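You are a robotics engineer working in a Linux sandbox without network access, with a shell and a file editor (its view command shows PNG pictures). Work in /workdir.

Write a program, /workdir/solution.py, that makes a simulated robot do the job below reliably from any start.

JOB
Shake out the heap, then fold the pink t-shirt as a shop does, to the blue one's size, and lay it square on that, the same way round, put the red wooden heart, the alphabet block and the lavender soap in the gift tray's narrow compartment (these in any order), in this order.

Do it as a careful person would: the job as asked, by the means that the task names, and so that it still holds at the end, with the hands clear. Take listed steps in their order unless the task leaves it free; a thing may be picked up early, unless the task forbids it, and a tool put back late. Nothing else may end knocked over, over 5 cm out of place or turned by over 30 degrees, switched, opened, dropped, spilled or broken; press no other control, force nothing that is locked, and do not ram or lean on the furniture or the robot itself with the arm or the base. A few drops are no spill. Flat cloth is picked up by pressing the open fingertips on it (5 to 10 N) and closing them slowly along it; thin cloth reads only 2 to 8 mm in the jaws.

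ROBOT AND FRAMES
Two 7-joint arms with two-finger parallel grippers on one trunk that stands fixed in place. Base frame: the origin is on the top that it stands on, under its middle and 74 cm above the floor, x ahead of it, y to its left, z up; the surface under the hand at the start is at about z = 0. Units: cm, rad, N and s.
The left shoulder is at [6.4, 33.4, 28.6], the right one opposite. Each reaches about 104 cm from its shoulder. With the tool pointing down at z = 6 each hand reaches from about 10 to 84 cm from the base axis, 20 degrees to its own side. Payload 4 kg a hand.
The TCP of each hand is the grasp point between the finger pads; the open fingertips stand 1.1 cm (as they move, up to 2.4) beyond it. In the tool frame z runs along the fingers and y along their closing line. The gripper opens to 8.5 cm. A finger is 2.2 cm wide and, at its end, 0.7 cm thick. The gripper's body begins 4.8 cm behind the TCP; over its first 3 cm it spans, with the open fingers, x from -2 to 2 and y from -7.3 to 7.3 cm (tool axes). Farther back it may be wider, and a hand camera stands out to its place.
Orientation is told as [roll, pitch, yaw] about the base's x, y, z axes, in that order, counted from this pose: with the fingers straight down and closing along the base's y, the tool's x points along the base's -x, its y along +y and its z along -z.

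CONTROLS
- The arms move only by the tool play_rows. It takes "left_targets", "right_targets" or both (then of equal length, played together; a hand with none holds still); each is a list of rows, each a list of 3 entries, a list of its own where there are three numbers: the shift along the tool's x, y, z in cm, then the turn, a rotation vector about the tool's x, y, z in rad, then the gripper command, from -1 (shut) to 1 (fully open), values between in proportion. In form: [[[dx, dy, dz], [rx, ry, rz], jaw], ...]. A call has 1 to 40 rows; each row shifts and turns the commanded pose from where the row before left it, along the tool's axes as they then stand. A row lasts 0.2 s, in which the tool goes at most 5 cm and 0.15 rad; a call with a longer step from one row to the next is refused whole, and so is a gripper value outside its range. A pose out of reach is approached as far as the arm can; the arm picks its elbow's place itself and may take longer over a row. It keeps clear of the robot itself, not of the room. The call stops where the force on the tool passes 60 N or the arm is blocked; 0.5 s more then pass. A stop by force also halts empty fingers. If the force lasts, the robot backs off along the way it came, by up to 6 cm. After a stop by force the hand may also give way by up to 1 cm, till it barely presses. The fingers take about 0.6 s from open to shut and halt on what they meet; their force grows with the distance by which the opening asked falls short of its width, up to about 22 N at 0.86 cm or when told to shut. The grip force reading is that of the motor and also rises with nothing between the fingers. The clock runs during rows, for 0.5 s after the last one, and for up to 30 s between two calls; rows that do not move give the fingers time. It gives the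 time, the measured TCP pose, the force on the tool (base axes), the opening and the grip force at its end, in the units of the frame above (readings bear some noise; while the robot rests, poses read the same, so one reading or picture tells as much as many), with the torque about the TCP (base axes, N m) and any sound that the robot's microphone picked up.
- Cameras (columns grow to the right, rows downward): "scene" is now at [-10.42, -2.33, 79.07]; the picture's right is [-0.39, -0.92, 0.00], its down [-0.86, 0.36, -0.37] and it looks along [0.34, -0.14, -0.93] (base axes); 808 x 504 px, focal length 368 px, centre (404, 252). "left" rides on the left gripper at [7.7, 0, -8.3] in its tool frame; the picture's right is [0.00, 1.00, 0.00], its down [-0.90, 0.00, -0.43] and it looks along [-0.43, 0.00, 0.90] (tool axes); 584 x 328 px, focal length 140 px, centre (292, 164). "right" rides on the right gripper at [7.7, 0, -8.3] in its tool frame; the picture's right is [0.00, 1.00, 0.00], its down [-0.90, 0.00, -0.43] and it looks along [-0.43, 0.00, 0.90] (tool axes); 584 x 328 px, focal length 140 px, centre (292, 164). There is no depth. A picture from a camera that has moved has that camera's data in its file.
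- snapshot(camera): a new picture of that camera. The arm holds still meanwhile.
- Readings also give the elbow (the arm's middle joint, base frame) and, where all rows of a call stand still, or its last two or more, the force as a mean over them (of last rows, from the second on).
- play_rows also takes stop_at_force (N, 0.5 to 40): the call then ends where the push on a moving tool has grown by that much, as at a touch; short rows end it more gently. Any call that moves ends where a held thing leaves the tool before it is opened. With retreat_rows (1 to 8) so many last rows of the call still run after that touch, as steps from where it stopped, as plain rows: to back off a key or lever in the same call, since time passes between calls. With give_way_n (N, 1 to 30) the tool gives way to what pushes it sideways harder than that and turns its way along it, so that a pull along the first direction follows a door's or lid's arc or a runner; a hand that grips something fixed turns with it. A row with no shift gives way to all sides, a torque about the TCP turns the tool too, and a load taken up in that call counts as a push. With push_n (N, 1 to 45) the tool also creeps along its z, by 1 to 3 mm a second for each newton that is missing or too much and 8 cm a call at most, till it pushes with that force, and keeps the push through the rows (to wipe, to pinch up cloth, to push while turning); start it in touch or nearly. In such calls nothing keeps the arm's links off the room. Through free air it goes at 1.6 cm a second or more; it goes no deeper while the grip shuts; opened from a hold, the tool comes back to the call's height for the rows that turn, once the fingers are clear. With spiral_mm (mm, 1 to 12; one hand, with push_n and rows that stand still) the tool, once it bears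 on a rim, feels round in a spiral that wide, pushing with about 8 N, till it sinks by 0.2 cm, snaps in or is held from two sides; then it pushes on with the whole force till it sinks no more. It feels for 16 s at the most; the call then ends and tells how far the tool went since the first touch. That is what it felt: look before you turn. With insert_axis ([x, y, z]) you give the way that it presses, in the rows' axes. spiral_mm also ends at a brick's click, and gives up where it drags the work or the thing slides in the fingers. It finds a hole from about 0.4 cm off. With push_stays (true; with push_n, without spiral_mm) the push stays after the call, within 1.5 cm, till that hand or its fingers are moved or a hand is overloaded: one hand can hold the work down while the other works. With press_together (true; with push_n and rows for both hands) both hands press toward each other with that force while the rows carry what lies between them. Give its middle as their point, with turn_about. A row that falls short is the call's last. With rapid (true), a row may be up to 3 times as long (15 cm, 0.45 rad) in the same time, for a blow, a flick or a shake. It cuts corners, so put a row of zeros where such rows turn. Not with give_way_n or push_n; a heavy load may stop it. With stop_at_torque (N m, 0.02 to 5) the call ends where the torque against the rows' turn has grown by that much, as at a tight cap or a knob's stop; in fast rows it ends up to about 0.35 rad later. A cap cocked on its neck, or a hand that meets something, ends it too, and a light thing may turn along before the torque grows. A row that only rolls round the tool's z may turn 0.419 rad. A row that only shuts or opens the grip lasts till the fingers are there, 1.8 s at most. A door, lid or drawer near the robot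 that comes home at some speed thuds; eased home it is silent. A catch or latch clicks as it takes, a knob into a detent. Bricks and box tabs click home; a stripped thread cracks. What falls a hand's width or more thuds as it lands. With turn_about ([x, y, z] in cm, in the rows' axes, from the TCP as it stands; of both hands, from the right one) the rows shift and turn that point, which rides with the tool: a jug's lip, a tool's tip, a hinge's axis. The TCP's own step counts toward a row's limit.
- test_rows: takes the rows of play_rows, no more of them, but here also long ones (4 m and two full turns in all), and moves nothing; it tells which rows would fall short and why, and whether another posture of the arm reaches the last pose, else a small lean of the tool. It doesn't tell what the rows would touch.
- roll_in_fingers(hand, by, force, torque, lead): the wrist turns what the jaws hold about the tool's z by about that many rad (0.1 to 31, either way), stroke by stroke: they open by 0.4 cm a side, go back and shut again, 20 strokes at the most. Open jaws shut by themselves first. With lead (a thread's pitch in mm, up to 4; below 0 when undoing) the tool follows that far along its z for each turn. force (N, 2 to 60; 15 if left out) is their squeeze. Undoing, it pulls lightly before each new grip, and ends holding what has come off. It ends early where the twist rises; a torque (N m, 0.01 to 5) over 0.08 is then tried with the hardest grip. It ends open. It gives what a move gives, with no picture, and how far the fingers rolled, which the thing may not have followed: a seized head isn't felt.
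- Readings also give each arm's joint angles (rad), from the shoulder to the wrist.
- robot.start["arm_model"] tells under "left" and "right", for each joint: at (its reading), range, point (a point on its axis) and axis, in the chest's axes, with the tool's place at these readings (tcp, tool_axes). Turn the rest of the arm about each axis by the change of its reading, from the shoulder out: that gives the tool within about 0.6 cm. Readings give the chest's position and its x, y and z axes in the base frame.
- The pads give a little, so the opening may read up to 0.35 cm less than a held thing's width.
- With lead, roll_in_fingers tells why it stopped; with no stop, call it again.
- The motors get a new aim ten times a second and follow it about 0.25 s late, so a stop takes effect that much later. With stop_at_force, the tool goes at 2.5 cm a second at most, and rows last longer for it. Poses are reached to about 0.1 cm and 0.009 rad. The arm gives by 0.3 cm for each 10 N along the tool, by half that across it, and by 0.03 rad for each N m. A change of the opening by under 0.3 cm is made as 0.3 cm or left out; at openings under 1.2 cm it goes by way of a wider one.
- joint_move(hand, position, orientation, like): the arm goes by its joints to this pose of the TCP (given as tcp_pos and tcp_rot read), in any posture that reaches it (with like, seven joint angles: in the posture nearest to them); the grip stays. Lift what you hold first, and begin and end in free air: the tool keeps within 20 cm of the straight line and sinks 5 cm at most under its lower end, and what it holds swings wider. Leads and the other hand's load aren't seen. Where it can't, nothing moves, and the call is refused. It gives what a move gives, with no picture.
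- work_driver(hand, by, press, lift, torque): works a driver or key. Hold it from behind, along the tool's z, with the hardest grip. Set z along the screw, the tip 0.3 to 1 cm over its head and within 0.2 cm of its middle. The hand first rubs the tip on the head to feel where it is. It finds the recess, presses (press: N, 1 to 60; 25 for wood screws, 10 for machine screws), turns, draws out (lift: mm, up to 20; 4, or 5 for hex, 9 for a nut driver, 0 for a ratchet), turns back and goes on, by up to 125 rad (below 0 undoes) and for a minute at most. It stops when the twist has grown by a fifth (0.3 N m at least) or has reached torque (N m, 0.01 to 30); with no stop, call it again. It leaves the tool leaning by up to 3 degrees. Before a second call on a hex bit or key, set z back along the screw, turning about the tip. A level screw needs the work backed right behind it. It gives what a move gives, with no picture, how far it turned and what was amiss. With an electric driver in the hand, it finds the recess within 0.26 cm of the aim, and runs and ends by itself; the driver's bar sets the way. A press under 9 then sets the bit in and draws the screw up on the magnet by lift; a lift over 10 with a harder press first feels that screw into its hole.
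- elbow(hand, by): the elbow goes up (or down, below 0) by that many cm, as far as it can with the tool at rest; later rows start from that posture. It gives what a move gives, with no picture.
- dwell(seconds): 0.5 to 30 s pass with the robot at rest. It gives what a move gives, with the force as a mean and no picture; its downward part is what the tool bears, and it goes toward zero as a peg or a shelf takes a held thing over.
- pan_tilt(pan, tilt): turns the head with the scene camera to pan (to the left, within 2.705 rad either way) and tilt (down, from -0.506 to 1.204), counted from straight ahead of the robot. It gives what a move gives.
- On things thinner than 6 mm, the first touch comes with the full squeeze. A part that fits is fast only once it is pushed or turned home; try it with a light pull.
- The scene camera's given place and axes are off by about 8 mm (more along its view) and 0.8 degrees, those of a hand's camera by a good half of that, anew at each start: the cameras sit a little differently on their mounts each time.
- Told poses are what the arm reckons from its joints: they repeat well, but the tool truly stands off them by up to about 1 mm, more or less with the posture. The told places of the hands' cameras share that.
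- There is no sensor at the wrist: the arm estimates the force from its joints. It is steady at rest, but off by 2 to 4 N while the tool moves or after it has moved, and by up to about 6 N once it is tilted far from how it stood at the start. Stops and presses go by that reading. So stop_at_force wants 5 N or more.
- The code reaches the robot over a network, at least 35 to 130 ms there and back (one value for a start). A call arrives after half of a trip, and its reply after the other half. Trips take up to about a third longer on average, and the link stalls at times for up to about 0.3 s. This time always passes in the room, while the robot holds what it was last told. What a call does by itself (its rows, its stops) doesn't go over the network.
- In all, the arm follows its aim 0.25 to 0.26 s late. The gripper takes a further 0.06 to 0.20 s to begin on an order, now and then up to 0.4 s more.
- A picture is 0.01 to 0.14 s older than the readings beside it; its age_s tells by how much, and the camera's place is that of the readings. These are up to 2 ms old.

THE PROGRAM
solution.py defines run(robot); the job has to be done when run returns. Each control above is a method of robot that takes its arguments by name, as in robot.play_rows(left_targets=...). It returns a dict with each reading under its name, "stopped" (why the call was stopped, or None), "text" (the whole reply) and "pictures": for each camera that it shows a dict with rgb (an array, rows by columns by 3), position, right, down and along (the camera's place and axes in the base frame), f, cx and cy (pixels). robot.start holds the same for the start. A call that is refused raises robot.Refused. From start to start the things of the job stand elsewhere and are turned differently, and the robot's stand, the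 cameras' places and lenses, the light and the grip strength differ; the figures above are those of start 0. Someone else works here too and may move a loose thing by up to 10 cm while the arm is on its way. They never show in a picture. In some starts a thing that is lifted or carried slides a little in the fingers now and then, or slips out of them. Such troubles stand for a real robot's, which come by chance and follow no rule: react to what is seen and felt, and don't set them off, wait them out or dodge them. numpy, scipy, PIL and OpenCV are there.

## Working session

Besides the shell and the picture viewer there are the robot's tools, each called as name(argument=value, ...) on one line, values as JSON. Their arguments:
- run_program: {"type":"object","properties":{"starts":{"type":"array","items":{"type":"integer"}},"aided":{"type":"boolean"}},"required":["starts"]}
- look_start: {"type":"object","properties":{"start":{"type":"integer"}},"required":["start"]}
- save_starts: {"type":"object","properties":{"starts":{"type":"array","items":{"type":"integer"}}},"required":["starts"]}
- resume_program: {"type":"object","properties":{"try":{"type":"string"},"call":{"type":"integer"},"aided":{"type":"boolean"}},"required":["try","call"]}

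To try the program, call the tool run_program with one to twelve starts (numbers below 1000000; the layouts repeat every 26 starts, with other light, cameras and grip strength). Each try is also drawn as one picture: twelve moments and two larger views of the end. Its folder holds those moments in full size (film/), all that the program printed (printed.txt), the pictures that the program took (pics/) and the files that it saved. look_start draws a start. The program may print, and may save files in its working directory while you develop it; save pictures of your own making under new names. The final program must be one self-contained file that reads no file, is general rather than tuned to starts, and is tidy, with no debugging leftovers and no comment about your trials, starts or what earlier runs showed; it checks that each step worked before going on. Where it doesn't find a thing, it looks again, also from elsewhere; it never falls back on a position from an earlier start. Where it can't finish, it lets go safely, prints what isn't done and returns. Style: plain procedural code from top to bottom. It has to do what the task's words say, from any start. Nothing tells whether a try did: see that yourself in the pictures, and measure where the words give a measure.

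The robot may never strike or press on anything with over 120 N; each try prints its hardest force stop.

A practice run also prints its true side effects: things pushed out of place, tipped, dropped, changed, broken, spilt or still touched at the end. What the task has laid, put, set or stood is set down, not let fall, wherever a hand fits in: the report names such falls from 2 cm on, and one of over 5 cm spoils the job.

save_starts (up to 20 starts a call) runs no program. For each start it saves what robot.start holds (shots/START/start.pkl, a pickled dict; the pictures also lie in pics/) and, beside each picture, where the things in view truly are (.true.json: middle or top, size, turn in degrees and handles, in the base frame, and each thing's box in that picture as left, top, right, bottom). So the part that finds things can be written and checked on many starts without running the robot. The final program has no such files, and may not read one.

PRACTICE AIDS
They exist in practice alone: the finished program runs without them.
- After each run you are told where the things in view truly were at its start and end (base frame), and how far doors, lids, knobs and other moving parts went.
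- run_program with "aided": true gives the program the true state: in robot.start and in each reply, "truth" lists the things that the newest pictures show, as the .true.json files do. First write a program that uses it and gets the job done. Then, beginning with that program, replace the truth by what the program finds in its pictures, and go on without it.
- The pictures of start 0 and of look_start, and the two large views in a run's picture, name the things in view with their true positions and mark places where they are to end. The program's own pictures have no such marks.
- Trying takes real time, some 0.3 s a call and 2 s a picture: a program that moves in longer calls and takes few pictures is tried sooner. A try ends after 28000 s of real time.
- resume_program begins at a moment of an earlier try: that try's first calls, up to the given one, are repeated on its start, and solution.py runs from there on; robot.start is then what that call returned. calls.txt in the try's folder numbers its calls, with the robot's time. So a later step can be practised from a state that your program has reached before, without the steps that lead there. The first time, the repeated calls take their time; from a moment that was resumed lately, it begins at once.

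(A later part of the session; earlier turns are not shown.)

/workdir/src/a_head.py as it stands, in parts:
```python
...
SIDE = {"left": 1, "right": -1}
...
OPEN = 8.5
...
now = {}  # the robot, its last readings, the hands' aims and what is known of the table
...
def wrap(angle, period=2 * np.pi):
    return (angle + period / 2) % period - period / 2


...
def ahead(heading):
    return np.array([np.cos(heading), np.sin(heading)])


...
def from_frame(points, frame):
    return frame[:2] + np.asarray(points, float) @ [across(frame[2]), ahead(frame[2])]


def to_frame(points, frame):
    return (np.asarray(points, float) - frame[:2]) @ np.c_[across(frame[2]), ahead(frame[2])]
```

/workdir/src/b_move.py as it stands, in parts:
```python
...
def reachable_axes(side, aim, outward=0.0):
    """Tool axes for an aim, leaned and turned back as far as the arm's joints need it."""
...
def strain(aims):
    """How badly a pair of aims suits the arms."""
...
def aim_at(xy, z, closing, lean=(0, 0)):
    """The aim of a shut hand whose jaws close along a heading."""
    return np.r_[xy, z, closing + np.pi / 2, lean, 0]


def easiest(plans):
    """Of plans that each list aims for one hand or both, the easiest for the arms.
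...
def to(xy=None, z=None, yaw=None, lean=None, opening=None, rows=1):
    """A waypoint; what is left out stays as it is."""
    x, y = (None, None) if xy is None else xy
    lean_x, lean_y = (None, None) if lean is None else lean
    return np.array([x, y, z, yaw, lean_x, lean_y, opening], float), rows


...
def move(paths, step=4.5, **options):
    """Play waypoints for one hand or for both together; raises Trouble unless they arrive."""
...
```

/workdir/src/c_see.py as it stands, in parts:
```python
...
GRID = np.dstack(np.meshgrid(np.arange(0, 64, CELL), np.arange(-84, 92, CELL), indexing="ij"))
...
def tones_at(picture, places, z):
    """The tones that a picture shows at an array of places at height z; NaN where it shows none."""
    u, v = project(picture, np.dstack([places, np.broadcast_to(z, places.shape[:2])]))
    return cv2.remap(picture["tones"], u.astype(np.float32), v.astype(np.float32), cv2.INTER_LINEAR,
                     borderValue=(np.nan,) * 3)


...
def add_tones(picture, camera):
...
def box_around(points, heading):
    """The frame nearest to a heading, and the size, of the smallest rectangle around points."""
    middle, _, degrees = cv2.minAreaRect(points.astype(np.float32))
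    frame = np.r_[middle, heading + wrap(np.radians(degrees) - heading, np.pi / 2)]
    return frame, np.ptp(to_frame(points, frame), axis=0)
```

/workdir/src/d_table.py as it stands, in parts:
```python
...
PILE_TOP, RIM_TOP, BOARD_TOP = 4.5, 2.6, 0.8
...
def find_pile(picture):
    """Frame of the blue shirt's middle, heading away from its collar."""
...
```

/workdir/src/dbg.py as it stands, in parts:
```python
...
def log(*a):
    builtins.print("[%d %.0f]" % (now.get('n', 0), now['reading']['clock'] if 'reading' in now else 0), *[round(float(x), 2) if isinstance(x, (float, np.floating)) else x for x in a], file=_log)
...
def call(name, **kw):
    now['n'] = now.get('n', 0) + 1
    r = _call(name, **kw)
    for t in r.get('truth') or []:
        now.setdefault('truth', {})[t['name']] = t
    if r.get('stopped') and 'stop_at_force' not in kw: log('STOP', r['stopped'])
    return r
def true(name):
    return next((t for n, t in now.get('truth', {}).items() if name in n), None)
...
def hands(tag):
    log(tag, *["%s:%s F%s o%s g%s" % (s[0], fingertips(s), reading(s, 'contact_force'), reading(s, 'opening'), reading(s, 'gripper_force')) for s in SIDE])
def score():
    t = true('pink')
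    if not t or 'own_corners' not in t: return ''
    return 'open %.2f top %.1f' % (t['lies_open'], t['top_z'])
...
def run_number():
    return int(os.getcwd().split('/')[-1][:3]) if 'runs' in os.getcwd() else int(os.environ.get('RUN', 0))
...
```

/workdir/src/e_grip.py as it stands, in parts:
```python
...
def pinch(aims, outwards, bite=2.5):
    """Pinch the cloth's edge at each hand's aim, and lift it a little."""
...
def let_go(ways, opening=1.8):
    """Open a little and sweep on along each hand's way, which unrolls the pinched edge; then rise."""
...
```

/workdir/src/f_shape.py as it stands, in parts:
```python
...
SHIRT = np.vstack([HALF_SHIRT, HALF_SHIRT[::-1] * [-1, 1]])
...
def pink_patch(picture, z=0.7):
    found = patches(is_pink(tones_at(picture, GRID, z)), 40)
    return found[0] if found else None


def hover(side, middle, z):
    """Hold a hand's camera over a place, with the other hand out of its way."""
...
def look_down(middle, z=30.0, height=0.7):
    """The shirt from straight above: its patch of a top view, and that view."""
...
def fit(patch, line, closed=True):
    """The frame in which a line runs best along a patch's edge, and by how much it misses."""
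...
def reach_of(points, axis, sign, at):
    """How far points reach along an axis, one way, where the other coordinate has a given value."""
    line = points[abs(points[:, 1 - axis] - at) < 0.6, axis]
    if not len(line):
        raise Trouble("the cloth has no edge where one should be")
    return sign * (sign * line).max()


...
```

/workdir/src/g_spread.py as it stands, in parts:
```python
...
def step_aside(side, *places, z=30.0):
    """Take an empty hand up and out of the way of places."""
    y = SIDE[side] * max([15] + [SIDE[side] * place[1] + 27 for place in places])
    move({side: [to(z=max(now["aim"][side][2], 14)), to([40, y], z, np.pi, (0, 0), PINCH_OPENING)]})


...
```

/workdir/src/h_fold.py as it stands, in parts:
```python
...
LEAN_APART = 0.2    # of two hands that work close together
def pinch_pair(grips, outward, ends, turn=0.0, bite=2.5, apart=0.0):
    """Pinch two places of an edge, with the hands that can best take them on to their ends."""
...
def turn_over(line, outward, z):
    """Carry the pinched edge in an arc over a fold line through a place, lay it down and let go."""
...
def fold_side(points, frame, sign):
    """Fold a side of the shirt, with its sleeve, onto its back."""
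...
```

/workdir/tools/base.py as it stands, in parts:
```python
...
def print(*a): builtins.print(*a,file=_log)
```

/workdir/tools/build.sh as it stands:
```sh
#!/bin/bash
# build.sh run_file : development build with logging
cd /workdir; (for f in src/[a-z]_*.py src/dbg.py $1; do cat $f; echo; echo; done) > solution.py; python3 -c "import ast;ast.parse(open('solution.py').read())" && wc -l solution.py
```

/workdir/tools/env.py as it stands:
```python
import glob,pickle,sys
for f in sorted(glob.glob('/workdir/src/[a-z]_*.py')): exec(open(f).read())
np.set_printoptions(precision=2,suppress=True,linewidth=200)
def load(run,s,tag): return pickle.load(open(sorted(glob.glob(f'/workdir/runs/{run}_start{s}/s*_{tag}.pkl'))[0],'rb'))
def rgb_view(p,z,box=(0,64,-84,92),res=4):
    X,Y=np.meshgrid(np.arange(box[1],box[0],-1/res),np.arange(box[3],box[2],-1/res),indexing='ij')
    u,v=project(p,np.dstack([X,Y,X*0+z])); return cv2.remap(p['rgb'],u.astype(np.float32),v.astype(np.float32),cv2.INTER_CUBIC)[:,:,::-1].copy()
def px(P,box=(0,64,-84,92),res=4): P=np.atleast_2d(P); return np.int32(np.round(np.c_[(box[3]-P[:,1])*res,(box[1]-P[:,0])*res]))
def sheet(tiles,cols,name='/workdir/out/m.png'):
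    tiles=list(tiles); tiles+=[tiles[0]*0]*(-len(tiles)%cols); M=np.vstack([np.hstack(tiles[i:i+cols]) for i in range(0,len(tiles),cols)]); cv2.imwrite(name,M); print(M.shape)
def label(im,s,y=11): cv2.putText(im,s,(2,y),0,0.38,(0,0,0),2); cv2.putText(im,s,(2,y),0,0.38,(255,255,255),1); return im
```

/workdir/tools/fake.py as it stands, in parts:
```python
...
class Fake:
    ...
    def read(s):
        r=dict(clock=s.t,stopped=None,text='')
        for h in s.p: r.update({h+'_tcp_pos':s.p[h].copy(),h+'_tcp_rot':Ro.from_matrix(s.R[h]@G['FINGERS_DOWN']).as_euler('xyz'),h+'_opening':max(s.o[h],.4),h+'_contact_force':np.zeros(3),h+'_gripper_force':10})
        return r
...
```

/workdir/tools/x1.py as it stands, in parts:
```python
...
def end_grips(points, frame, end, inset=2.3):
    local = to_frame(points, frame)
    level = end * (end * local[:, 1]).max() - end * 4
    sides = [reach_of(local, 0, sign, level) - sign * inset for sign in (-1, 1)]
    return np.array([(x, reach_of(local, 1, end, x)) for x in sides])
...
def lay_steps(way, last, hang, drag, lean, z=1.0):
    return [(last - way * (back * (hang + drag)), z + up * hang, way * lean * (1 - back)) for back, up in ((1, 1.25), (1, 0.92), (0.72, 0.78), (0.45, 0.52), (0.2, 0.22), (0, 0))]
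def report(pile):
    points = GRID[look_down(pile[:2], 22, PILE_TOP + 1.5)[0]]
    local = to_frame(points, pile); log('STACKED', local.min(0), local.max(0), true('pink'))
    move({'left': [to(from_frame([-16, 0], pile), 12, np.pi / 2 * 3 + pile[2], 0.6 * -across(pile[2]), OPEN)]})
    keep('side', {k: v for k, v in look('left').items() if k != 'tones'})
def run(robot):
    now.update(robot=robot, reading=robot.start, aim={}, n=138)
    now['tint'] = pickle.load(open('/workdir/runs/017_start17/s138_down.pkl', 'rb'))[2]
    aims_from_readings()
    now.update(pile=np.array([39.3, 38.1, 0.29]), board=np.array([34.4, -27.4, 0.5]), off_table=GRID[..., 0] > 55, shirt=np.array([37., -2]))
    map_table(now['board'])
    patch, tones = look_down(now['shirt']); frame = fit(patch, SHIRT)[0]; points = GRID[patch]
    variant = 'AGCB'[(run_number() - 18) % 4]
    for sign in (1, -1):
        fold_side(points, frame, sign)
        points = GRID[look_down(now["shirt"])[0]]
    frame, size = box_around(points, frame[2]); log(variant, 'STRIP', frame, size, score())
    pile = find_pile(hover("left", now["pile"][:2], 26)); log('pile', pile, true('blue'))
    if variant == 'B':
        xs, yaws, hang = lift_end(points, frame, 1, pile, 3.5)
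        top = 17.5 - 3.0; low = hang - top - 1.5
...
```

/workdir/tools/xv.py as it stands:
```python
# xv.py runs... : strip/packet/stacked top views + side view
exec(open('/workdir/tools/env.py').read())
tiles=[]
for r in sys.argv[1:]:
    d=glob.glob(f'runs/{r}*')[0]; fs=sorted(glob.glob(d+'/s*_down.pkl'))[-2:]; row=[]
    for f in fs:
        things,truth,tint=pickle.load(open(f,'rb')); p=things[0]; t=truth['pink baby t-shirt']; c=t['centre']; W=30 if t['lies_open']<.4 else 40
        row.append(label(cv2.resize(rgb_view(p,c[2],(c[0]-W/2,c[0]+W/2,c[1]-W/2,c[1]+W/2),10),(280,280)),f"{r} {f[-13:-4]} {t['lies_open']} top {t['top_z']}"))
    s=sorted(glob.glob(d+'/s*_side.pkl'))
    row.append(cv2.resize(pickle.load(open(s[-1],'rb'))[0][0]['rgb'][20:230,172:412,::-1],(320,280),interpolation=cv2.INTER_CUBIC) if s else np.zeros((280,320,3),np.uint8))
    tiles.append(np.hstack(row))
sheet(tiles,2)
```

View /workdir/out/m.png

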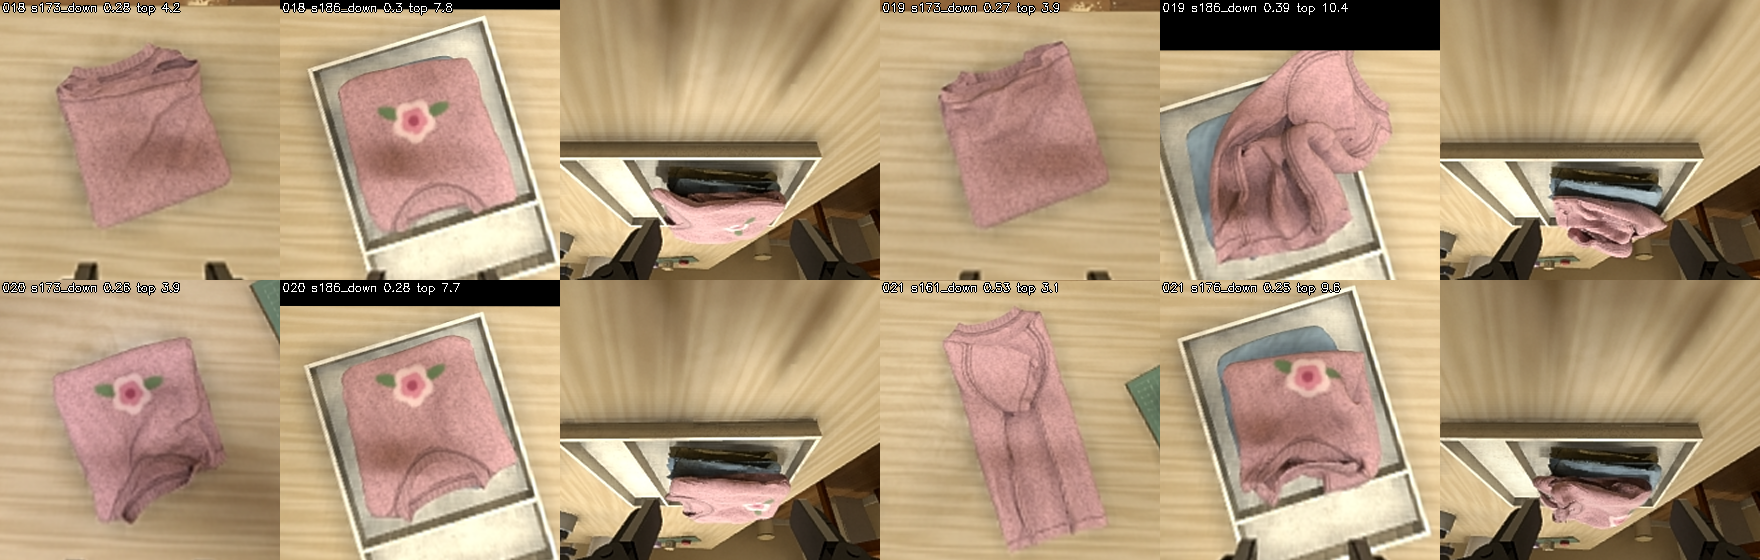

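```bash
cd /workdir
python3 - <<'E'
exec(open('/workdir/tools/env.py').read())
import json
for s in range(26):
    T={}
    for f in glob.glob(f'shots/{s}/pics/*.true.json')+glob.glob(f'shots/{s}/*.true.json'):
        d=json.load(open(f)); 
        for t in (d if isinstance(d,list) else d.get('things',d)): T[t['name']]=t
    b=T.get('folded blue baby t-shirt'); g=T.get('small green board'); p=T.get('pink baby t-shirt')
    if not b: print(s,list(T)); continue
    pile=np.r_[b['centre'][:2],wrap(np.radians(b['yaw']-90))]
    tip=from_frame([5.4,5.7],pile); ax=reachable_axes('right',np.r_[tip,5.5,np.pi*1.5+0,0,0,0])
    print(s,'pile',pile,b['size'],'lean',-ax[:2,2],'board',g and g['centre'][:2],g and g['yaw'],'heap',p and p['centre'][:2])
E
```

```text
0 pile [39.7  22.6   0.03] [16.3, 17.8, 2.0] lean [-0. -0.] board [42.4, -32.2] 88.0 heap [16.9, -55.7]
1 ['pink baby t-shirt', 'red wooden heart', "gift tray's narrow compartment", 'alphabet block', 'lavender soap', 'small green board']
2 pile [42.6  18.    0.24] [16.3, 17.8, 2.0] lean [-0. -0.] board None None heap [28.6, -57.6]
3 ['pink baby t-shirt', 'red wooden heart', "gift tray's narrow compartment", 'alphabet block', 'lavender soap', 'small green board']
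4 ['pink baby t-shirt', 'red wooden heart', "gift tray's narrow compartment", 'alphabet block', 'lavender soap', 'small green board']
5 ['pink baby t-shirt', 'red wooden heart', "gift tray's narrow compartment", 'alphabet block', 'lavender soap', 'small green board']
6 ['pink baby t-shirt', 'red wooden heart', "gift tray's narrow compartment", 'alphabet block', 'lavender soap', 'small green board']
7 ['pink baby t-shirt', 'red wooden heart', "gift tray's narrow compartment", 'alphabet block', 'lavender soap', 'small green board']
8 pile [42.7  50.9  -0.14] [16.3, 17.8, 2.0] lean [-0.26 -0.49] board [44.4, -8.5] 19.0 heap [19.3, -21.9]
9 ['pink baby t-shirt', 'red wooden heart', "gift tray's narrow compartment", 'alphabet block', 'lavender soap', 'small green board']
10 ['pink baby t-shirt', 'red wooden heart', "gift tray's narrow compartment", 'alphabet block', 'lavender soap', 'small green board']
11 ['pink baby t-shirt', 'red wooden heart', "gift tray's narrow compartment", 'alphabet block', 'lavender soap', 'small green board']
12 ['pink baby t-shirt', 'red wooden heart', "gift tray's narrow compartment", 'alphabet block', 'lavender soap', 'small green board']
13 pile [42.7  18.4   0.12] [16.3, 17.8, 2.0] lean [-0. -0.] board [38.4, -33.1] -162.0 heap [23.9, -51.8]
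14 ['pink baby t-shirt', 'red wooden heart', "gift tray's narrow compartment", 'alphabet block', 'lavender soap', 'small green board']
15 ['pink baby t-shirt', 'red wooden heart', "gift tray's narrow compartment", 'alphabet block', 'lavender soap', 'small green board']
16 pile [42.   26.2   0.14] [16.3, 17.8, 2.0] lean [-0. -0.] board [40.7, -21.7] 55.0 heap [15.8, -45.4]
17 ['pink baby t-shirt', 'red wooden heart', "gift tray's narrow compartment", 'alphabet block', 'lavender soap', 'small green board']
18 ['pink baby t-shirt', 'red wooden heart', "gift tray's narrow compartment", 'alphabet block', 'lavender soap', 'small green board']
19 ['pink baby t-shirt', 'red wooden heart', "gift tray's narrow compartment", 'alphabet block', 'lavender soap', 'small green board']
20 ['pink baby t-shirt', 'red wooden heart', "gift tray's narrow compartment", 'alphabet block', 'lavender soap', 'small green board']
21 pile [37.3  19.8  -0.07] [16.3, 17.8, 2.0] lean [-0. -0.] board [36.4, -29.8] -126.0 heap [16.8, -55.9]
22 ['pink baby t-shirt', 'red wooden heart', "gift tray's narrow compartment", 'alphabet block', 'lavender soap', 'small green board']
23 ['pink baby t-shirt', 'red wooden heart', "gift tray's narrow compartment", 'alphabet block', 'lavender soap', 'small green board']
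24 ['pink baby t-shirt', 'red wooden heart', "gift tray's narrow compartment", 'alphabet block', 'lavender soap', 'small green board']
25 ['pink baby t-shirt', 'red wooden heart', "gift tray's narrow compartment", 'alphabet block', 'lavender soap', 'small green board']
```

```bash
cd /workdir; cat tools/layouts.py | head -30; python3 - <<'E'
exec(open('/workdir/tools/env.py').read())
import json
def truths(s):
    T={}
    for f in glob.glob(f'shots/{s}/pics/*.true.json')+glob.glob(f'shots/{s}/*.true.json'):
        d=json.load(open(f))
        for t in (d if isinstance(d,list) else d.get('things',d)): T[t['name']]=t
    return T
for s in range(26):
    T=truths(s)
    c=T.get("gift tray's narrow compartment"); g=T.get('small green board'); p=T.get('pink baby t-shirt')
    if not c: print(s,'-'); continue
    h=wrap(np.radians(c['yaw']-90),np.pi); ctr=c.get('centre',c.get('top'))
    pile=np.r_[np.array(ctr[:2])+16.1*ahead(h),h]
    tip=from_frame([5.4,5.7],pile); ax=reachable_axes('right',np.r_[tip,5.5,np.pi*1.5+0,0,0,0])
    print(s,np.round(pile,1),'lean',np.round(-ax[:2,2],2),'board',g and g['centre'][:2],g and round(wrap(g['yaw']-90,180)),'heap',p and p['centre'][:2])
E
```

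```text
import json,numpy as np,cv2,pickle
def rect(c,size,yaw):
    a=np.radians(yaw); u=np.array([np.cos(a),np.sin(a)]); v=np.array([-u[1],u[0]])
    return np.array([np.array(c[:2])+sx*u*size[0]/2+sy*v*size[1]/2 for sx,sy in((1,1),(1,-1),(-1,-1),(-1,1))])
def things(s):
    T={}
    for c in ['scene','left','right']:
        for t in json.load(open(f'shots/{s}/pics/000_{c}.true.json'))['things']: T[t['name']]=t
    k=T["gift tray's narrow compartment"]; a=np.radians(k['yaw']-90)
    T['tray']=dict(centre=np.array(k['top'][:2])+11.8*np.array([np.cos(a),np.sin(a)]),size=[23,32],yaw=k['yaw'])
    if 'small green board' not in T: T['small green board']=dict(centre=T['alphabet block']['centre'],size=[10,26],yaw=T['red wooden heart']['yaw'])
    return T
0 [39.7 22.4  0. ] lean [-0. -0.] board [42.4, -32.2] -2 heap [16.9, -55.7]
1 [33.7 37.7  0.1] lean [-0.06 -0.12] board [29.8, -18.4] -4 heap [29.6, 0.7]
2 [42.6 17.9  0.2] lean [-0. -0.] board None None heap [28.6, -57.6]
3 [39.3 39.8  0.3] lean [-0.17 -0.29] board [40.6, -21.1] -1 heap [30.0, -42.6]
4 [43.1 36.7 -0.2] lean [-0.11 -0.16] board [32.0, -25.6] 75 heap [18.7, -47.8]
5 [37.3 43.9  0.3] lean [-0.18 -0.35] board [36.7, -20.3] 6 heap [36.3, 6.5]
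6 [38.7 34.8  0.1] lean [-0.08 -0.13] board [45.5, -33.4] -71 heap [16.3, -46.7]
7 [37.2 40.9  0. ] lean [-0.12 -0.22] board [46.3, -20.9] 65 heap [36.3, 6.5]
8 [42.6 50.8 -0.1] lean [-0.26 -0.48] board [44.4, -8.5] -71 heap [19.3, -21.9]
9 [40.8 38.6 -0.2] lean [-0.1  -0.17] board [28.9, -13.6] -69 heap [29.9, -36.5]
10 [38.  27.5 -0.2] lean [-0. -0.] board [28.6, -23.8] 48 heap [28.3, -46.7]
11 [43.5 37.5 -0.1] lean [-0.13 -0.2 ] board [44.8, -24.1] 57 heap [16.2, -46.0]
12 [38.3 40.8 -0.2] lean [-0.11 -0.2 ] board [28.5, -21.5] 10 heap [36.3, 6.5]
13 [42.8 18.3  0.1] lean [-0. -0.] board [38.4, -33.1] -72 heap [23.9, -51.8]
14 [41.2 54.5  0.4] lean [-0.33 -0.66] board [26.9, -10.9] 8 heap [28.0, -30.2]
15 [41.1 57.6 -0.1] lean [-0.31 -0.64] board [36.9, 0.0] -1 heap [29.4, -29.3]
16 [41.9 26.1  0.1] lean [-0. -0.] board [40.7, -21.7] -35 heap [15.8, -45.4]
17 [39.3 37.9  0.3] lean [-0.14 -0.23] board [34.2, -15.9] 30 heap [34.6, 5.7]
18 [39.2 51.1  0.3] lean [-0.27 -0.54] board [37.9, -17.7] -4 heap [34.6, 10.7]
19 [42.7 37.8  0.1] lean [-0.15 -0.24] board [40.3, -20.3] 23 heap [34.7, 5.4]
20 [40.1 45.5  0.2] lean [-0.22 -0.4 ] board [27.9, -24.1] 6 heap [36.3, 6.5]
21 [37.2 19.5 -0.1] lean [-0. -0.] board [36.4, -29.8] -36 heap [16.8, -55.9]
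22 [39.4 27.2  0.3] lean [-0.   -0.01] board [48.0, -38.5] -90 heap [15.8, -57.4]
23 [40.4 48.   0.3] lean [-0.25 -0.47] board [35.5, -20.0] 28 heap [36.4, 6.3]
24 [39.1 34.4  0.4] lean [-0.11 -0.17] board [27.2, -26.6] 2 heap [36.3, 1.5]
25 [36.8 48.6  0.4] lean [-0.23 -0.47] board [26.9, -18.0] 5 heap [29.7, 10.4]
```

```bash
cd /workdir; python3 - <<'E'
s=open('tools/x1.py').read()
i=s.index("    variant = 'AGCB'")
s=s[:i]+'''    variant = 'DE'[(run_number() - 22) % 2]
    for sign in (1, -1):
        fold_side(points, frame, sign)
        points = GRID[look_down(now["shirt"])[0]]
    frame, size = box_around(points, frame[2]); log(variant, 'STRIP', frame, size, score())
    pile = find_pile(hover("left", now["pile"][:2], 26)); log('pile', pile, true('blue'))
    edge = end_grips(points, frame, -1); top = to_frame(points, frame)[:, 1].max()
    line = top - 16.3
    pinch_pair(from_frame(edge, frame), -ahead(frame[2]), from_frame(edge * [1, -1] + [0, 2 * line], frame), 0, 2.5, LEAN_APART)
    turn_over(from_frame([0, line], frame), -ahead(frame[2]), 2.0)
    points = GRID[look_down(from_frame([0, 8], frame), 22, 1.5)[0]]
    frame, size = box_around(points, frame[2]); log('PACKET', frame, size, score())
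    local = to_frame(points, frame); turn = wrap(pile[2] - frame[2]); out = -ahead(frame[2])
    if variant == 'D':
        xs = {'left': 0.0}; leans = {'left': np.zeros(2)}; step_aside('right', frame)
        aims = {'left': aim_at(from_frame([0, reach_of(local, 1, -1, 0)], frame), 1, frame[2])}
        aims = {s: a[0] for s, a in easiest([{s: [a] for s, a in aims.items()}])[1].items()}
    else:
        xs = {'left': -5.4, 'right': 5.4}; leans = {'left': np.zeros(2), 'right': np.array([-0.2, -0.76])}
        aims = {s: aim_at(from_frame([xs[s], reach_of(local, 1, -1, xs[s])], frame), 1, frame[2], leans[s]) for s in xs}
        for s in xs: aims[s][3] = 1.5 * np.pi + frame[2]
    pinch(aims, {s: out for s in xs}, 2.4)
    held = {s: to_frame(now["aim"][s][:2], frame) for s in xs}
    hang = local[:, 1].max() - np.mean([p[1] for p in held.values()]); log('hang', hang, held)
    move({s: [to(from_frame(held[s] + [0, along * hang], frame), up * hang + z, rows=2) for along, up, z in ((0.05, 0.25, 0), (0.25, 0.6, 0), (0.6, 0.95, 0), (0.8, 1.0, 7))] for s in xs})
    steps = lay_steps(1, hang - size[1] / 2 + 0.3, hang, 1.5, 0.4 if variant == 'D' else 0)
    paths = {s: [to(from_frame([held[s][0], y], pile), PILE_TOP + z, aims[s][3] + turn, leans[s] + lean * ahead(pile[2]), rows=2) for y, z, lean in steps] for s in xs}
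    move({s: p[:1] for s, p in paths.items()}, step=3)
    call('snapshot', camera='scene')
    move({s: p[1:] for s, p in paths.items()}); hands('laid')
    let_go({s: ahead(pile[2]) for s in xs}, 2.4)
    report(pile)
'''
open('tools/x2.py','w').write(s)
E
tools/build.sh tools/x2.py
```

```text
1157 solution.py
```

resume_program(try="017_start17", call=138, aided=true)

```text
start 17: the program ran to its end; ended at 349 s after 50 calls; force stops 0; side effects: gift board was pushed out of place; picture: runs/022_start17/film.png
truly, at the start (base frame, cm): pink baby t-shirt middle [34.6, 5.7, 3.4], its own corners (two of the hem, then the upper outer ends) [[30.7, 10.4, 0.2], [32.4, 7.4, 0.2], [29.5, -2.3, 0.6], [43.6, 9.4, 0.1]], the middle of its top edge [38.9, -2.3, 0.8], 23% lying open; red wooden heart middle [40.9, -12.0, 1.7], turned 120.0 degrees; gift tray's narrow compartment top [23.9, 33.2, 0.5], turned 107.0 degrees; alphabet block middle [34.2, -15.9, 2.6], turned 126.0 degrees; lavender soap middle [27.6, -19.7, 1.9], turned 115.0 degrees; small green board middle [34.2, -15.9, 0.4], turned 120.0 degrees
truly, at the end (base frame, cm): pink baby t-shirt middle [38.4, 36.8, 6.4], its own corners (two of the hem, then the upper outer ends) [[32.8, 30.4, 4.9], [32.5, 41.9, 4.7], [36.7, 31.9, 7.5], [35.3, 39.6, 6.5]], the middle of its top edge [31.3, 35.6, 4.8], 25% lying open; red wooden heart middle [41.2, -23.7, 1.7], turned 118.0 degrees; gift tray's narrow compartment top [23.9, 33.2, 0.5], turned 107.0 degrees; alphabet block middle [34.4, -27.4, 2.6], turned 124.0 degrees; lavender soap middle [27.7, -31.0, 1.9], turned 113.0 degrees; folded blue baby t-shirt middle [39.3, 38.1, 3.5], turned 107.0 degrees; folded yellow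 baby t-shirt middle [38.8, 37.4, 1.5], turned 106.0 degrees; white gift tray middle [35.2, 36.6, 1.3], turned 107.0 degrees; rose-print napkin middle [21.0, 72.3, 1.8], its own corners [[24.1, 65.5, 0.1], [33.5, 74.9, 0.3], [10.0, 75.1, 0.1], [13.5, 64.7, 0.2]], 27% lying open; small green board middle [34.4, -27.4, 0.4], turned 118.0 degrees
```

resume_program(try="017_start17", call=138, aided=true)

```text
start 17: the program ran to its end; ended at 352 s after 55 calls; force stops 0; side effects: gift board was pushed out of place; picture: runs/023_start17/film.png
truly, at the start (base frame, cm): pink baby t-shirt middle [34.6, 5.7, 3.4], its own corners (two of the hem, then the upper outer ends) [[30.7, 10.4, 0.2], [32.4, 7.4, 0.2], [29.5, -2.3, 0.6], [43.6, 9.4, 0.1]], the middle of its top edge [38.9, -2.3, 0.8], 23% lying open; red wooden heart middle [40.9, -12.0, 1.7], turned 120.0 degrees; gift tray's narrow compartment top [23.9, 33.2, 0.5], turned 107.0 degrees; alphabet block middle [34.2, -15.9, 2.6], turned 126.0 degrees; lavender soap middle [27.6, -19.7, 1.9], turned 115.0 degrees; small green board middle [34.2, -15.9, 0.4], turned 120.0 degrees
truly, at the end (base frame, cm): pink baby t-shirt middle [39.8, 38.1, 5.8], its own corners (two of the hem, then the upper outer ends) [[34.6, 31.0, 5.2], [30.4, 41.6, 5.6], [38.8, 33.8, 5.9], [36.0, 40.7, 5.9]], the middle of its top edge [31.5, 36.0, 4.8], 28% lying open; red wooden heart middle [41.2, -23.7, 1.7], turned 118.0 degrees; gift tray's narrow compartment top [23.9, 33.2, 0.5], turned 107.0 degrees; alphabet block middle [34.4, -27.4, 2.6], turned 124.0 degrees; lavender soap middle [27.7, -31.0, 1.9], turned 113.0 degrees; folded blue baby t-shirt middle [39.6, 38.2, 3.5], turned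 108.0 degrees; folded yellow baby t-shirt middle [38.9, 37.4, 1.5], turned 107.0 degrees; white gift tray middle [35.2, 36.7, 1.3], turned 107.0 degrees; rose-print napkin middle [21.0, 72.3, 1.8], its own corners [[24.1, 65.5, 0.1], [33.5, 74.9, 0.3], [10.0, 75.1, 0.1], [13.5, 64.7, 0.2]], 27% lying open; small green board middle [34.4, -27.4, 0.4], turned 118.0 degrees
```

```bash
cd /workdir; for r in 022 023; do cut -c1-420 runs/$r*/log.txt | grep -v "pair\|turned\|pile" | tail -5; done; python3 tools/xv.py 022 023
```

```text
[173 316] PACKET [46.2  0.9  0.2] [15.7 17.5] open 0.28 top 3.0
[179 327] pinched l:[40.  -0.6  1.2] F[-1.6 -1.2  1.9] o0.37 g11.9 r:[ 40.  -26.1  29.9] F[-1.   2.6 -1.1] o3.96 g0.1
[179 327] hang 15.19 {'left': array([ 0.2, -6.4])}
[183 336] laid l:[46.  39.2  5.6] F[-0.2 -1.1 -0.3] o0.37 g12.2 r:[ 40.  -26.1  29.9] F[-1.1  2.3 -1.6] o3.96 g0.1
[186 344] STACKED [ -7.7 -11.6] [8.2 7.5] {'name': 'pink baby t-shirt', 'centre': [38.4, 36.8, 6.4], 'corners': [[46.9, 32.1, 6.3], [43.2, 44.8, 6.0], [31.0, 42.6, 6.1], [31.8, 29.6, 7.9]], 'top_z': 9.8, 'own_corners': [[32.8, 30.4, 4.9], [32.5, 41.9, 4.7], [36.7, 31.9, 7.5], [35.3, 39.6, 6.5]], 'lies_open': 0.25, 'neck': [31.3, 35.6, 4.8]}
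[179 325] pinched l:[39.2  4.6  1.2] F[ 0.9 -0.6  1. ] o0.71 g22.1 r:[40.7 -6.2  1.3] F[ 0.1  1.3 -3.2] o0.07 g0.1
[184 331] pinched l:[39.2  4.6  1.2] F[ 0.9 -0.4  0.9] o0.71 g22.6 r:[42.2 -5.7  1.3] F[ 0.   1.1 -3.4] o0.37 g6.9
[184 331] hang 13.82 {'left': array([-5.2, -5.3]), 'right': array([ 5.3, -5.2])}
[188 340] laid l:[43.3 44.   5.6] F[-4.7 -2.2  7.8] o0.76 g23.8 r:[46.2 33.9  5.6] F[-2.6  1.   0.4] o0.32 g6.4
[191 348] STACKED [-8.2 -8.7] [8.8 8.4] {'name': 'pink baby t-shirt', 'centre': [39.8, 38.1, 5.8], 'corners': [[49.1, 34.9, 6.0], [44.9, 47.0, 6.0], [30.3, 43.5, 6.4], [36.2, 27.6, 5.6]], 'top_z': 7.9, 'own_corners': [[34.6, 31.0, 5.2], [30.4, 41.6, 5.6], [38.8, 33.8, 5.9], [36.0, 40.7, 5.9]], 'lies_open': 0.28, 'neck': [31.5, 36.0, 4.8]}
(280, 1760, 3)
```

View /workdir/out/m.png

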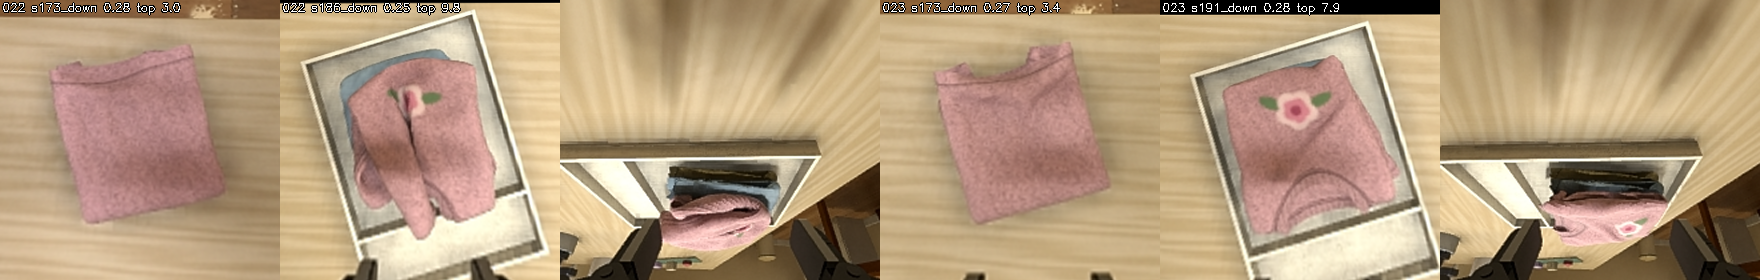

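```bash
cd /workdir
python3 - <<'E'
exec(open('/workdir/tools/env.py').read())
s=pickle.load(open('shots/0/start.pkl','rb')); print([j['range'] for j in s['arm_model']['left']['joints']] if 'joints' in s['arm_model']['left'] else s['arm_model']['left'])
tiles=[]
for st in (0,2,4,6,8,10,13,14,15,16,17,21):
    things,truth,tint=load('015',st,'board'); p=things[0]
    b=truth['alphabet block']['centre']; B=(b[0]-13,b[0]+13,b[1]-13,b[1]+13)
    tiles.append(label(rgb_view(p,3,B,11),str(st)))
print({k:v for k,v in truth.items() if 'heart' in k or 'soap' in k or 'block' in k}, p['position'])
sheet(tiles,6)
E
```

```text
{'at': [0.78557, 0.60737, 0.05515, 0.79587, -0.03194, 1.74097, 2.39948], 'range': [[-3.05433, 3.05433], [-2.19911, 2.19911], [-3.05433, 3.05433], [0.03491, 2.53073], [-3.05433, 3.05433], [-2.04204, 2.04204], [-3.05433, 3.05433]], 'point': [[6.0, 33.0, -12.83], [6.38, 33.38, 0.0], [15.32, 25.34, 17.28], [23.38, 16.38, 34.53], [38.05, 1.96, 38.0], [45.71, -5.13, 39.77], [45.67, -5.13, 23.03]], 'axis': [[0.0, 0.0, -1.0], [0.7072, 0.707, 0.0], [0.4035, -0.4037, 0.8211], [0.6742, 0.7379, 0.0314], [0.7243, -0.6689, 0.1674], [0.6785, 0.7346, 0.0], [-0.0015, 0.0013, -1.0]], 'slides': [False, False, False, False, False, False, False], 'tcp': [45.65, -5.11, 8.82], 'tool_axes': [[-1.0, 0.0036, 0.0015], [0.0036, 1.0, 0.0013], [-0.0015, 0.0013, -1.0]]}
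{'red wooden heart': {'name': 'red wooden heart', 'centre': [30.1, -25.3, 1.7], 'size': [4.7, 4.0, 1.8], 'yaw': -126.0, 'tilt': 0, 'foot_top_z': [0.8, 2.6]}, 'alphabet block': {'name': 'alphabet block', 'centre': [36.4, -29.8, 2.6], 'size': [3.6, 3.6, 3.6], 'yaw': -120.0, 'tilt': 0, 'foot_top_z': [0.8, 4.4]}, 'lavender soap': {'name': 'lavender soap', 'centre': [42.6, -34.2, 1.9], 'size': [5.0, 3.6, 2.2], 'yaw': -131.0, 'tilt': 0, 'foot_top_z': [0.8, 3.0]}} [ 43.34 -29.82  25.61]Traceback (most recent call last):
  File "<stdin>", line 9, in <module>
  File "<string>", line 10, in sheet
    return _nx.concatenate(arrs, 0, dtype=dtype, casting=casting)
           ~~~~~~~~~~~~~~~^^^^^^^^^^^^^^^^^^^^^^^^^^^^^^^^^^^^^^^
ValueError: all the input array dimensions except for the concatenation axis must match exactly, but along dimension 1, the array at index 0 has size 1716 and the array at index 1 has size 1717
```

View /workdir/out/m.png

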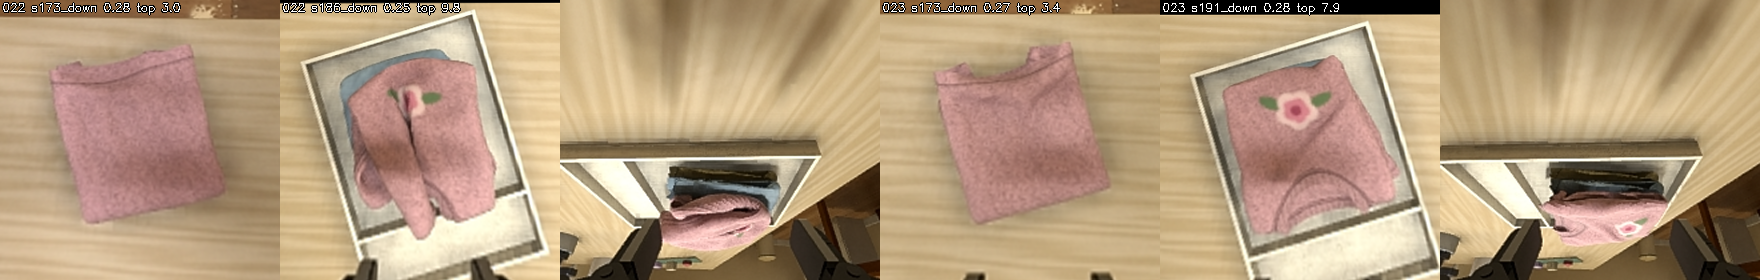

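```bash
cd /workdir; python3 - <<'E'
exec(open('/workdir/tools/env.py').read())
tiles=[]
for st in (0,2,4,6,8,10,13,14,15,16,17,21):
    things,truth,tint=load('015',st,'board'); p=things[0]
    b=truth['alphabet block']['centre']; B=(b[0]-13,b[0]+13,b[1]-13,b[1]+13)
    tiles.append(label(cv2.resize(rgb_view(p,3,B,11),(286,286)),str(st)))
sheet(tiles,6)
E
```

```text
(572, 1716, 3)
```

View /workdir/out/m.png

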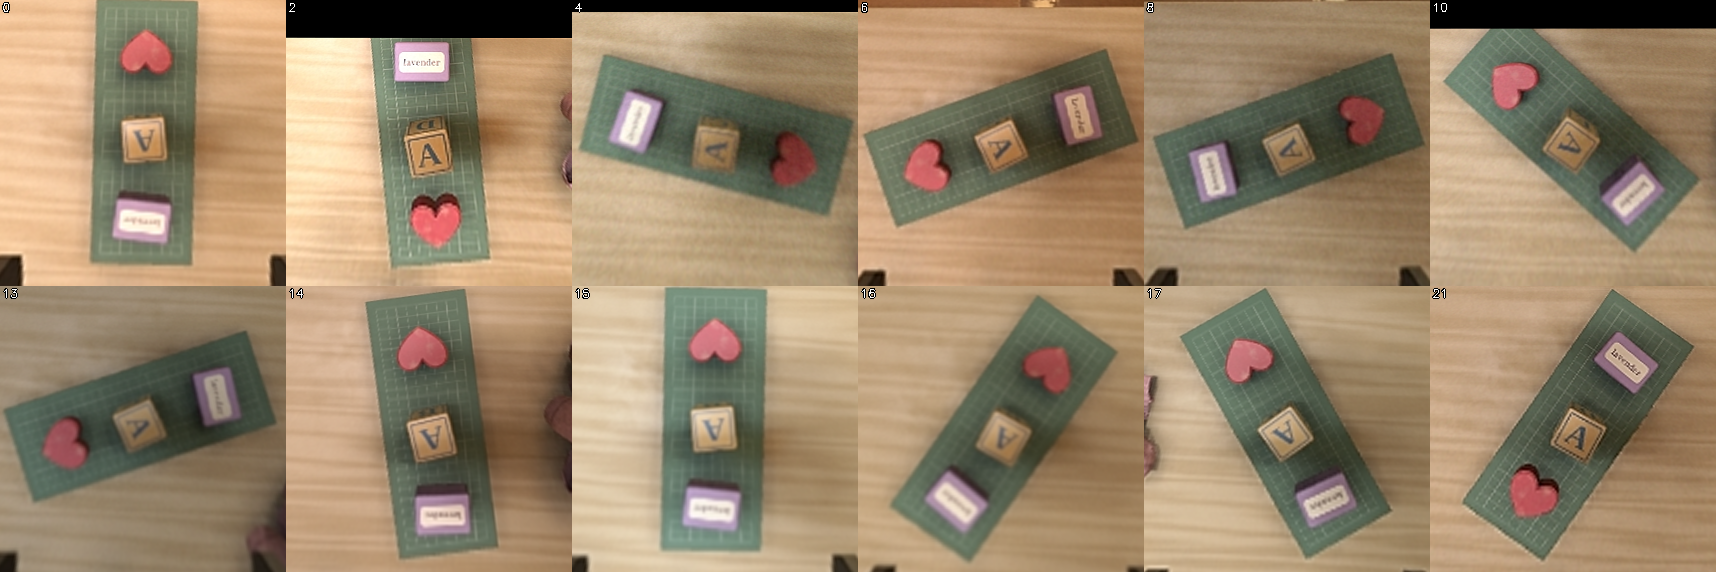

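```bash
cd /workdir; grep -n -B3 -A2 "STOP\|TROUBLE" runs/017_start5/log.txt | cut -c1-170 | head -50; echo; sed -n '/^\[99 192\] lay_again/,+4p' runs/017_start8/log.txt | cut -c1-170;  python3 - <<'E'
exec(open('/workdir/tools/env.py').read())
import time
now['aim']={s:np.array([44.0, 30.0 * SIDE[s], 38.0, np.pi, 0, 0, OPEN]) for s in SIDE}
for run,st,n in (('017',17,138),('017',4,167),('017',5,107),('016',1,82),('017',0,103),('017',0,138),('017',13,95)):
    f=glob.glob(f'runs/{run}_start{st}/s{n:03d}_down.pkl')[0]; things,truth,tint=pickle.load(open(f,'rb')); p=things[0]; cam=things[1] if len(things)>1 else 'left'; now['tint']=tint
    add_tones(p,cam); t0=time.process_time(); patch=pink_patch(p); t1=time.process_time(); fr,e=fit(patch,SHIRT); t2=time.process_time(); L=to_frame(GRID[patch],fr)
    top=[round(reach_of(L,1,1,x),1) for x in (-11,-8,-5,0,5,8,11)]; bot=[round(reach_of(L,1,-1,x),1) for x in (-10,0,10)]
    print(st,round(e,2),'top',*top,'hem',*bot,'W',*[round(reach_of(L,0,1,y)-reach_of(L,0,-1,y),1) for y in (3,9,15)],'tips',L[L[:,0].argmin()],L[L[:,0].argmax()],round(t1-t0,2),round(t2-t1,2))
t0=time.process_time(); strain(now['aim']); print(time.process_time()-t0)
E
```

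```text
11-[50 103] CORNERS hem 1.26 open 0.74 top 2.1
12-[55 112] pinched l:[44.  31.3  0.8] F[0.4 0.1 0.1] o0.19 g10.1 r:[23.6  1.4  1.2] F[ 1.   0.5 -1.1] o0.29 g5.2
13-[64 123] span 42.88 10.5
14:[67 130] STOP stopped in row 2 (left hand): the force on the tool passed its limit at 60 N (the readings are from after the stop); the commanded pose is now the measur
15:[67 130] TROUBLE stopped in row 2 (left hand): the force on the tool passed its limit at 60 N (the readings are from after the stop); the commanded pose is now the mea
16-[67 130] at l:[43.8 31.   0.8] F[0.5 2.3 0.7] o1.15 g0.0 r:[ 44.2 -11.3   0.8] F[ 1.8 -0.1 -1.1] o1.25 g0.0
17-[71 139] STATE area 644 whole 2.62 hem 0.61 up False [20.4  7.8 -0.1] open 0.67 top 3.5
--
34-[114 217] turned l:[43.8 14.8  1.2] F[ 0.6 -1.1  1.7] o0.31 g28.3 r:[20.6  9.7  1.3] F[ 2.7  1.1 -0.1] o0.36 g7.3
35-[117 228] SIDE [-19.5  -2.1] [ 6.6 32.2] open 0.67 top 2.8
36-[117 228] pair 0.14 [44.5 31.8  1.   3.1  0.   0.   0. ] [21.9 25.5  1.   3.1  0.   0.   0. ]
37:[122 235] STOP stopped in row 7 (right hand): the force on the tool passed its limit at 60 N (the readings are from after the stop); the commanded pose is now the meas
38-[123 236] pinched l:[44.4 29.1  1.5] F[ 0.9 -0.4  0. ] o0.31 g3.7 r:[22.  23.6  2. ] F[ 3.2 -3.4  7.9] o0.0 g23.9
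39-[128 241] pinched l:[44.4 29.1  1.4] F[ 0.8 -0.2  0. ] o0.31 g3.8 r:[21.7 21.9  1.4] F[2.9 1.4 5.6] o2.28 g18.6
--
41-[132 250] SIDE [-10.9  -2.1] [ 6.6 32.2] open 0.51 top 3.5
42-[132 250] STRIP [35.9 14.1 -0.1] [17.5 34.2] 0.82
43-[132 250] pair 0.26 [20.3 22.   1.   4.6  0.   0.2  0. ] [18.3  9.5  1.   4.6 -0.  -0.2  0. ]
44:[134 254] TROUBLE the cloth's edge is not where it was
45-[134 254] at l:[20.9 22.   8. ] F[-0.5 -1.   0. ] o4.03 g0.1 r:[18.7  9.4  8.1] F[ 1.8  0.3 -0.8] o4.01 g0.0

[99 192] lay_again [34.  28.7  1.6] heading -1.57 strain 0.35 of 8
[105 201] pinched l:[24.9 33.   1.2] F[ 0.1 -0.4 -0.4] o0.29 g2.6 r:[26.3  1.8  1.3] F[ 0.7 -0.4  0.7] o0.41 g19.7
[116 215] STOP stopped in row 1 (left hand): the held thing left the tool; the commanded pose is now the measured one
[116 215] TROUBLE stopped in row 1 (left hand): the held thing left the tool; the commanded pose is now the measured one
[116 215] at l:[54.8 12.9 43.5] F[ 1.4  0.9 -0.9] o0.0 g16.3 r:[13.2 12.9 43.5] F[ 0.2 -0.6  0.2] o0.36 g19.7
17 0.66 top 28.9 30.4 32.0 31.2 31.4 29.9 28.5 hem -1.2 -0.8 -0.8 W 25.2 25.5 25.8 tips [-20.73  23.32] [19.79 22.64] 0.02 0.05
4 1.04 top 30.1 31.6 32.2 30.8 28.9 28.4 27.6 hem 0.1 -0.2 -0.5 W 25.8 26.4 25.5 tips [-20.25  22.42] [20.09 23.63] 0.01 0.05
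5 0.86 top 29.6 30.2 31.8 31.0 31.2 30.1 28.5 hem -0.9 -1.5 -1.6 W 24.8 24.8 24.8 tips [-19.51  23.39] [19.53 23.4 ] 0.01 0.05
1 0.85 top 28.9 30.9 31.8 30.8 30.0 29.4 28.9 hem -0.8 -0.7 -0.6 W 25.8 25.8 25.8 tips [-20.44  22.58] [20.84 24.21] 0.01 0.05
0 1.55 top 29.1 30.8 31.7 31.4 31.3 30.0 28.9 hem -3.0 -1.5 -0.7 W 25.4 25.9 26.4 tips [-16.63  25.88] [16.22 19.07] 0.01 0.05
0 1.42 top 29.6 31.2 32.2 31.5 31.3 30.1 28.9 hem -2.4 -1.5 -0.6 W 25.8 26.0 26.0 tips [-17.14  26.26] [15.98 18.5 ] 0.01 0.05
13 1.03 top 28.0 30.2 32.0 31.3 31.2 29.7 28.5 hem -1.3 -1.2 -1.0 W 24.9 25.1 25.1 tips [-18.49  23.21] [18.72 23.4 ] 0.01 0.05
0.002657760999999925
```

```bash
cd /workdir; python3 - <<'E'
exec(open('/workdir/tools/env.py').read())
tiles=[]
for st in (0,2,4,6,8,10,13,14,15,16,17,21):
    things,truth,tint=load('015',st,'board'); p=things[0]; now['tint']=tint; add_tones(p,'right')
    out=[]
    for name,z,rr in (('red wooden heart',2.6,(0,1.0)),('lavender soap',3,(1.3,1.7)),('alphabet block',4.4,(0,1.4))):
        c=np.array(truth[name]['centre'][:2]); g=np.dstack(np.meshgrid(*[np.arange(-3,3,.1)]*2)); T=tones_at(p,g+c,z); r=np.linalg.norm(g,axis=-1); t=T[(r>=rr[0])&(r<rr[1])]
        if 'heart' in name: out+=['H',np.median(t,0)]
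        if 'soap' in name: out+=['S',np.median(t[t[:,0]>np.percentile(t[:,0],75)],0)]
        if 'block' in name: out+=['A',np.median(t[t[:,1]<np.percentile(t[:,1],12)],0),'W',np.median(t[t[:,1]>np.percentile(t[:,1],60)],0)]
    print(st,*out)
    b=truth['alphabet block']['centre']; g=np.dstack(np.meshgrid(np.arange(4,-4,-.05)+b[0],np.arange(4,-4,-.05)+b[1],indexing='ij')); T=tones_at(p,g,4.4)
    tiles.append(np.vstack([np.clip(T[...,1]*200+170,0,255),np.clip(T[...,2]*200+170,0,255)]).astype(np.uint8))
sheet(tiles,12)
E
```

```text
Traceback (most recent call last):
  File "<stdin>", line 4, in <module>
  File "<string>", line 32, in add_tones
TypeError: argument of type 'NoneType' is not iterable
```

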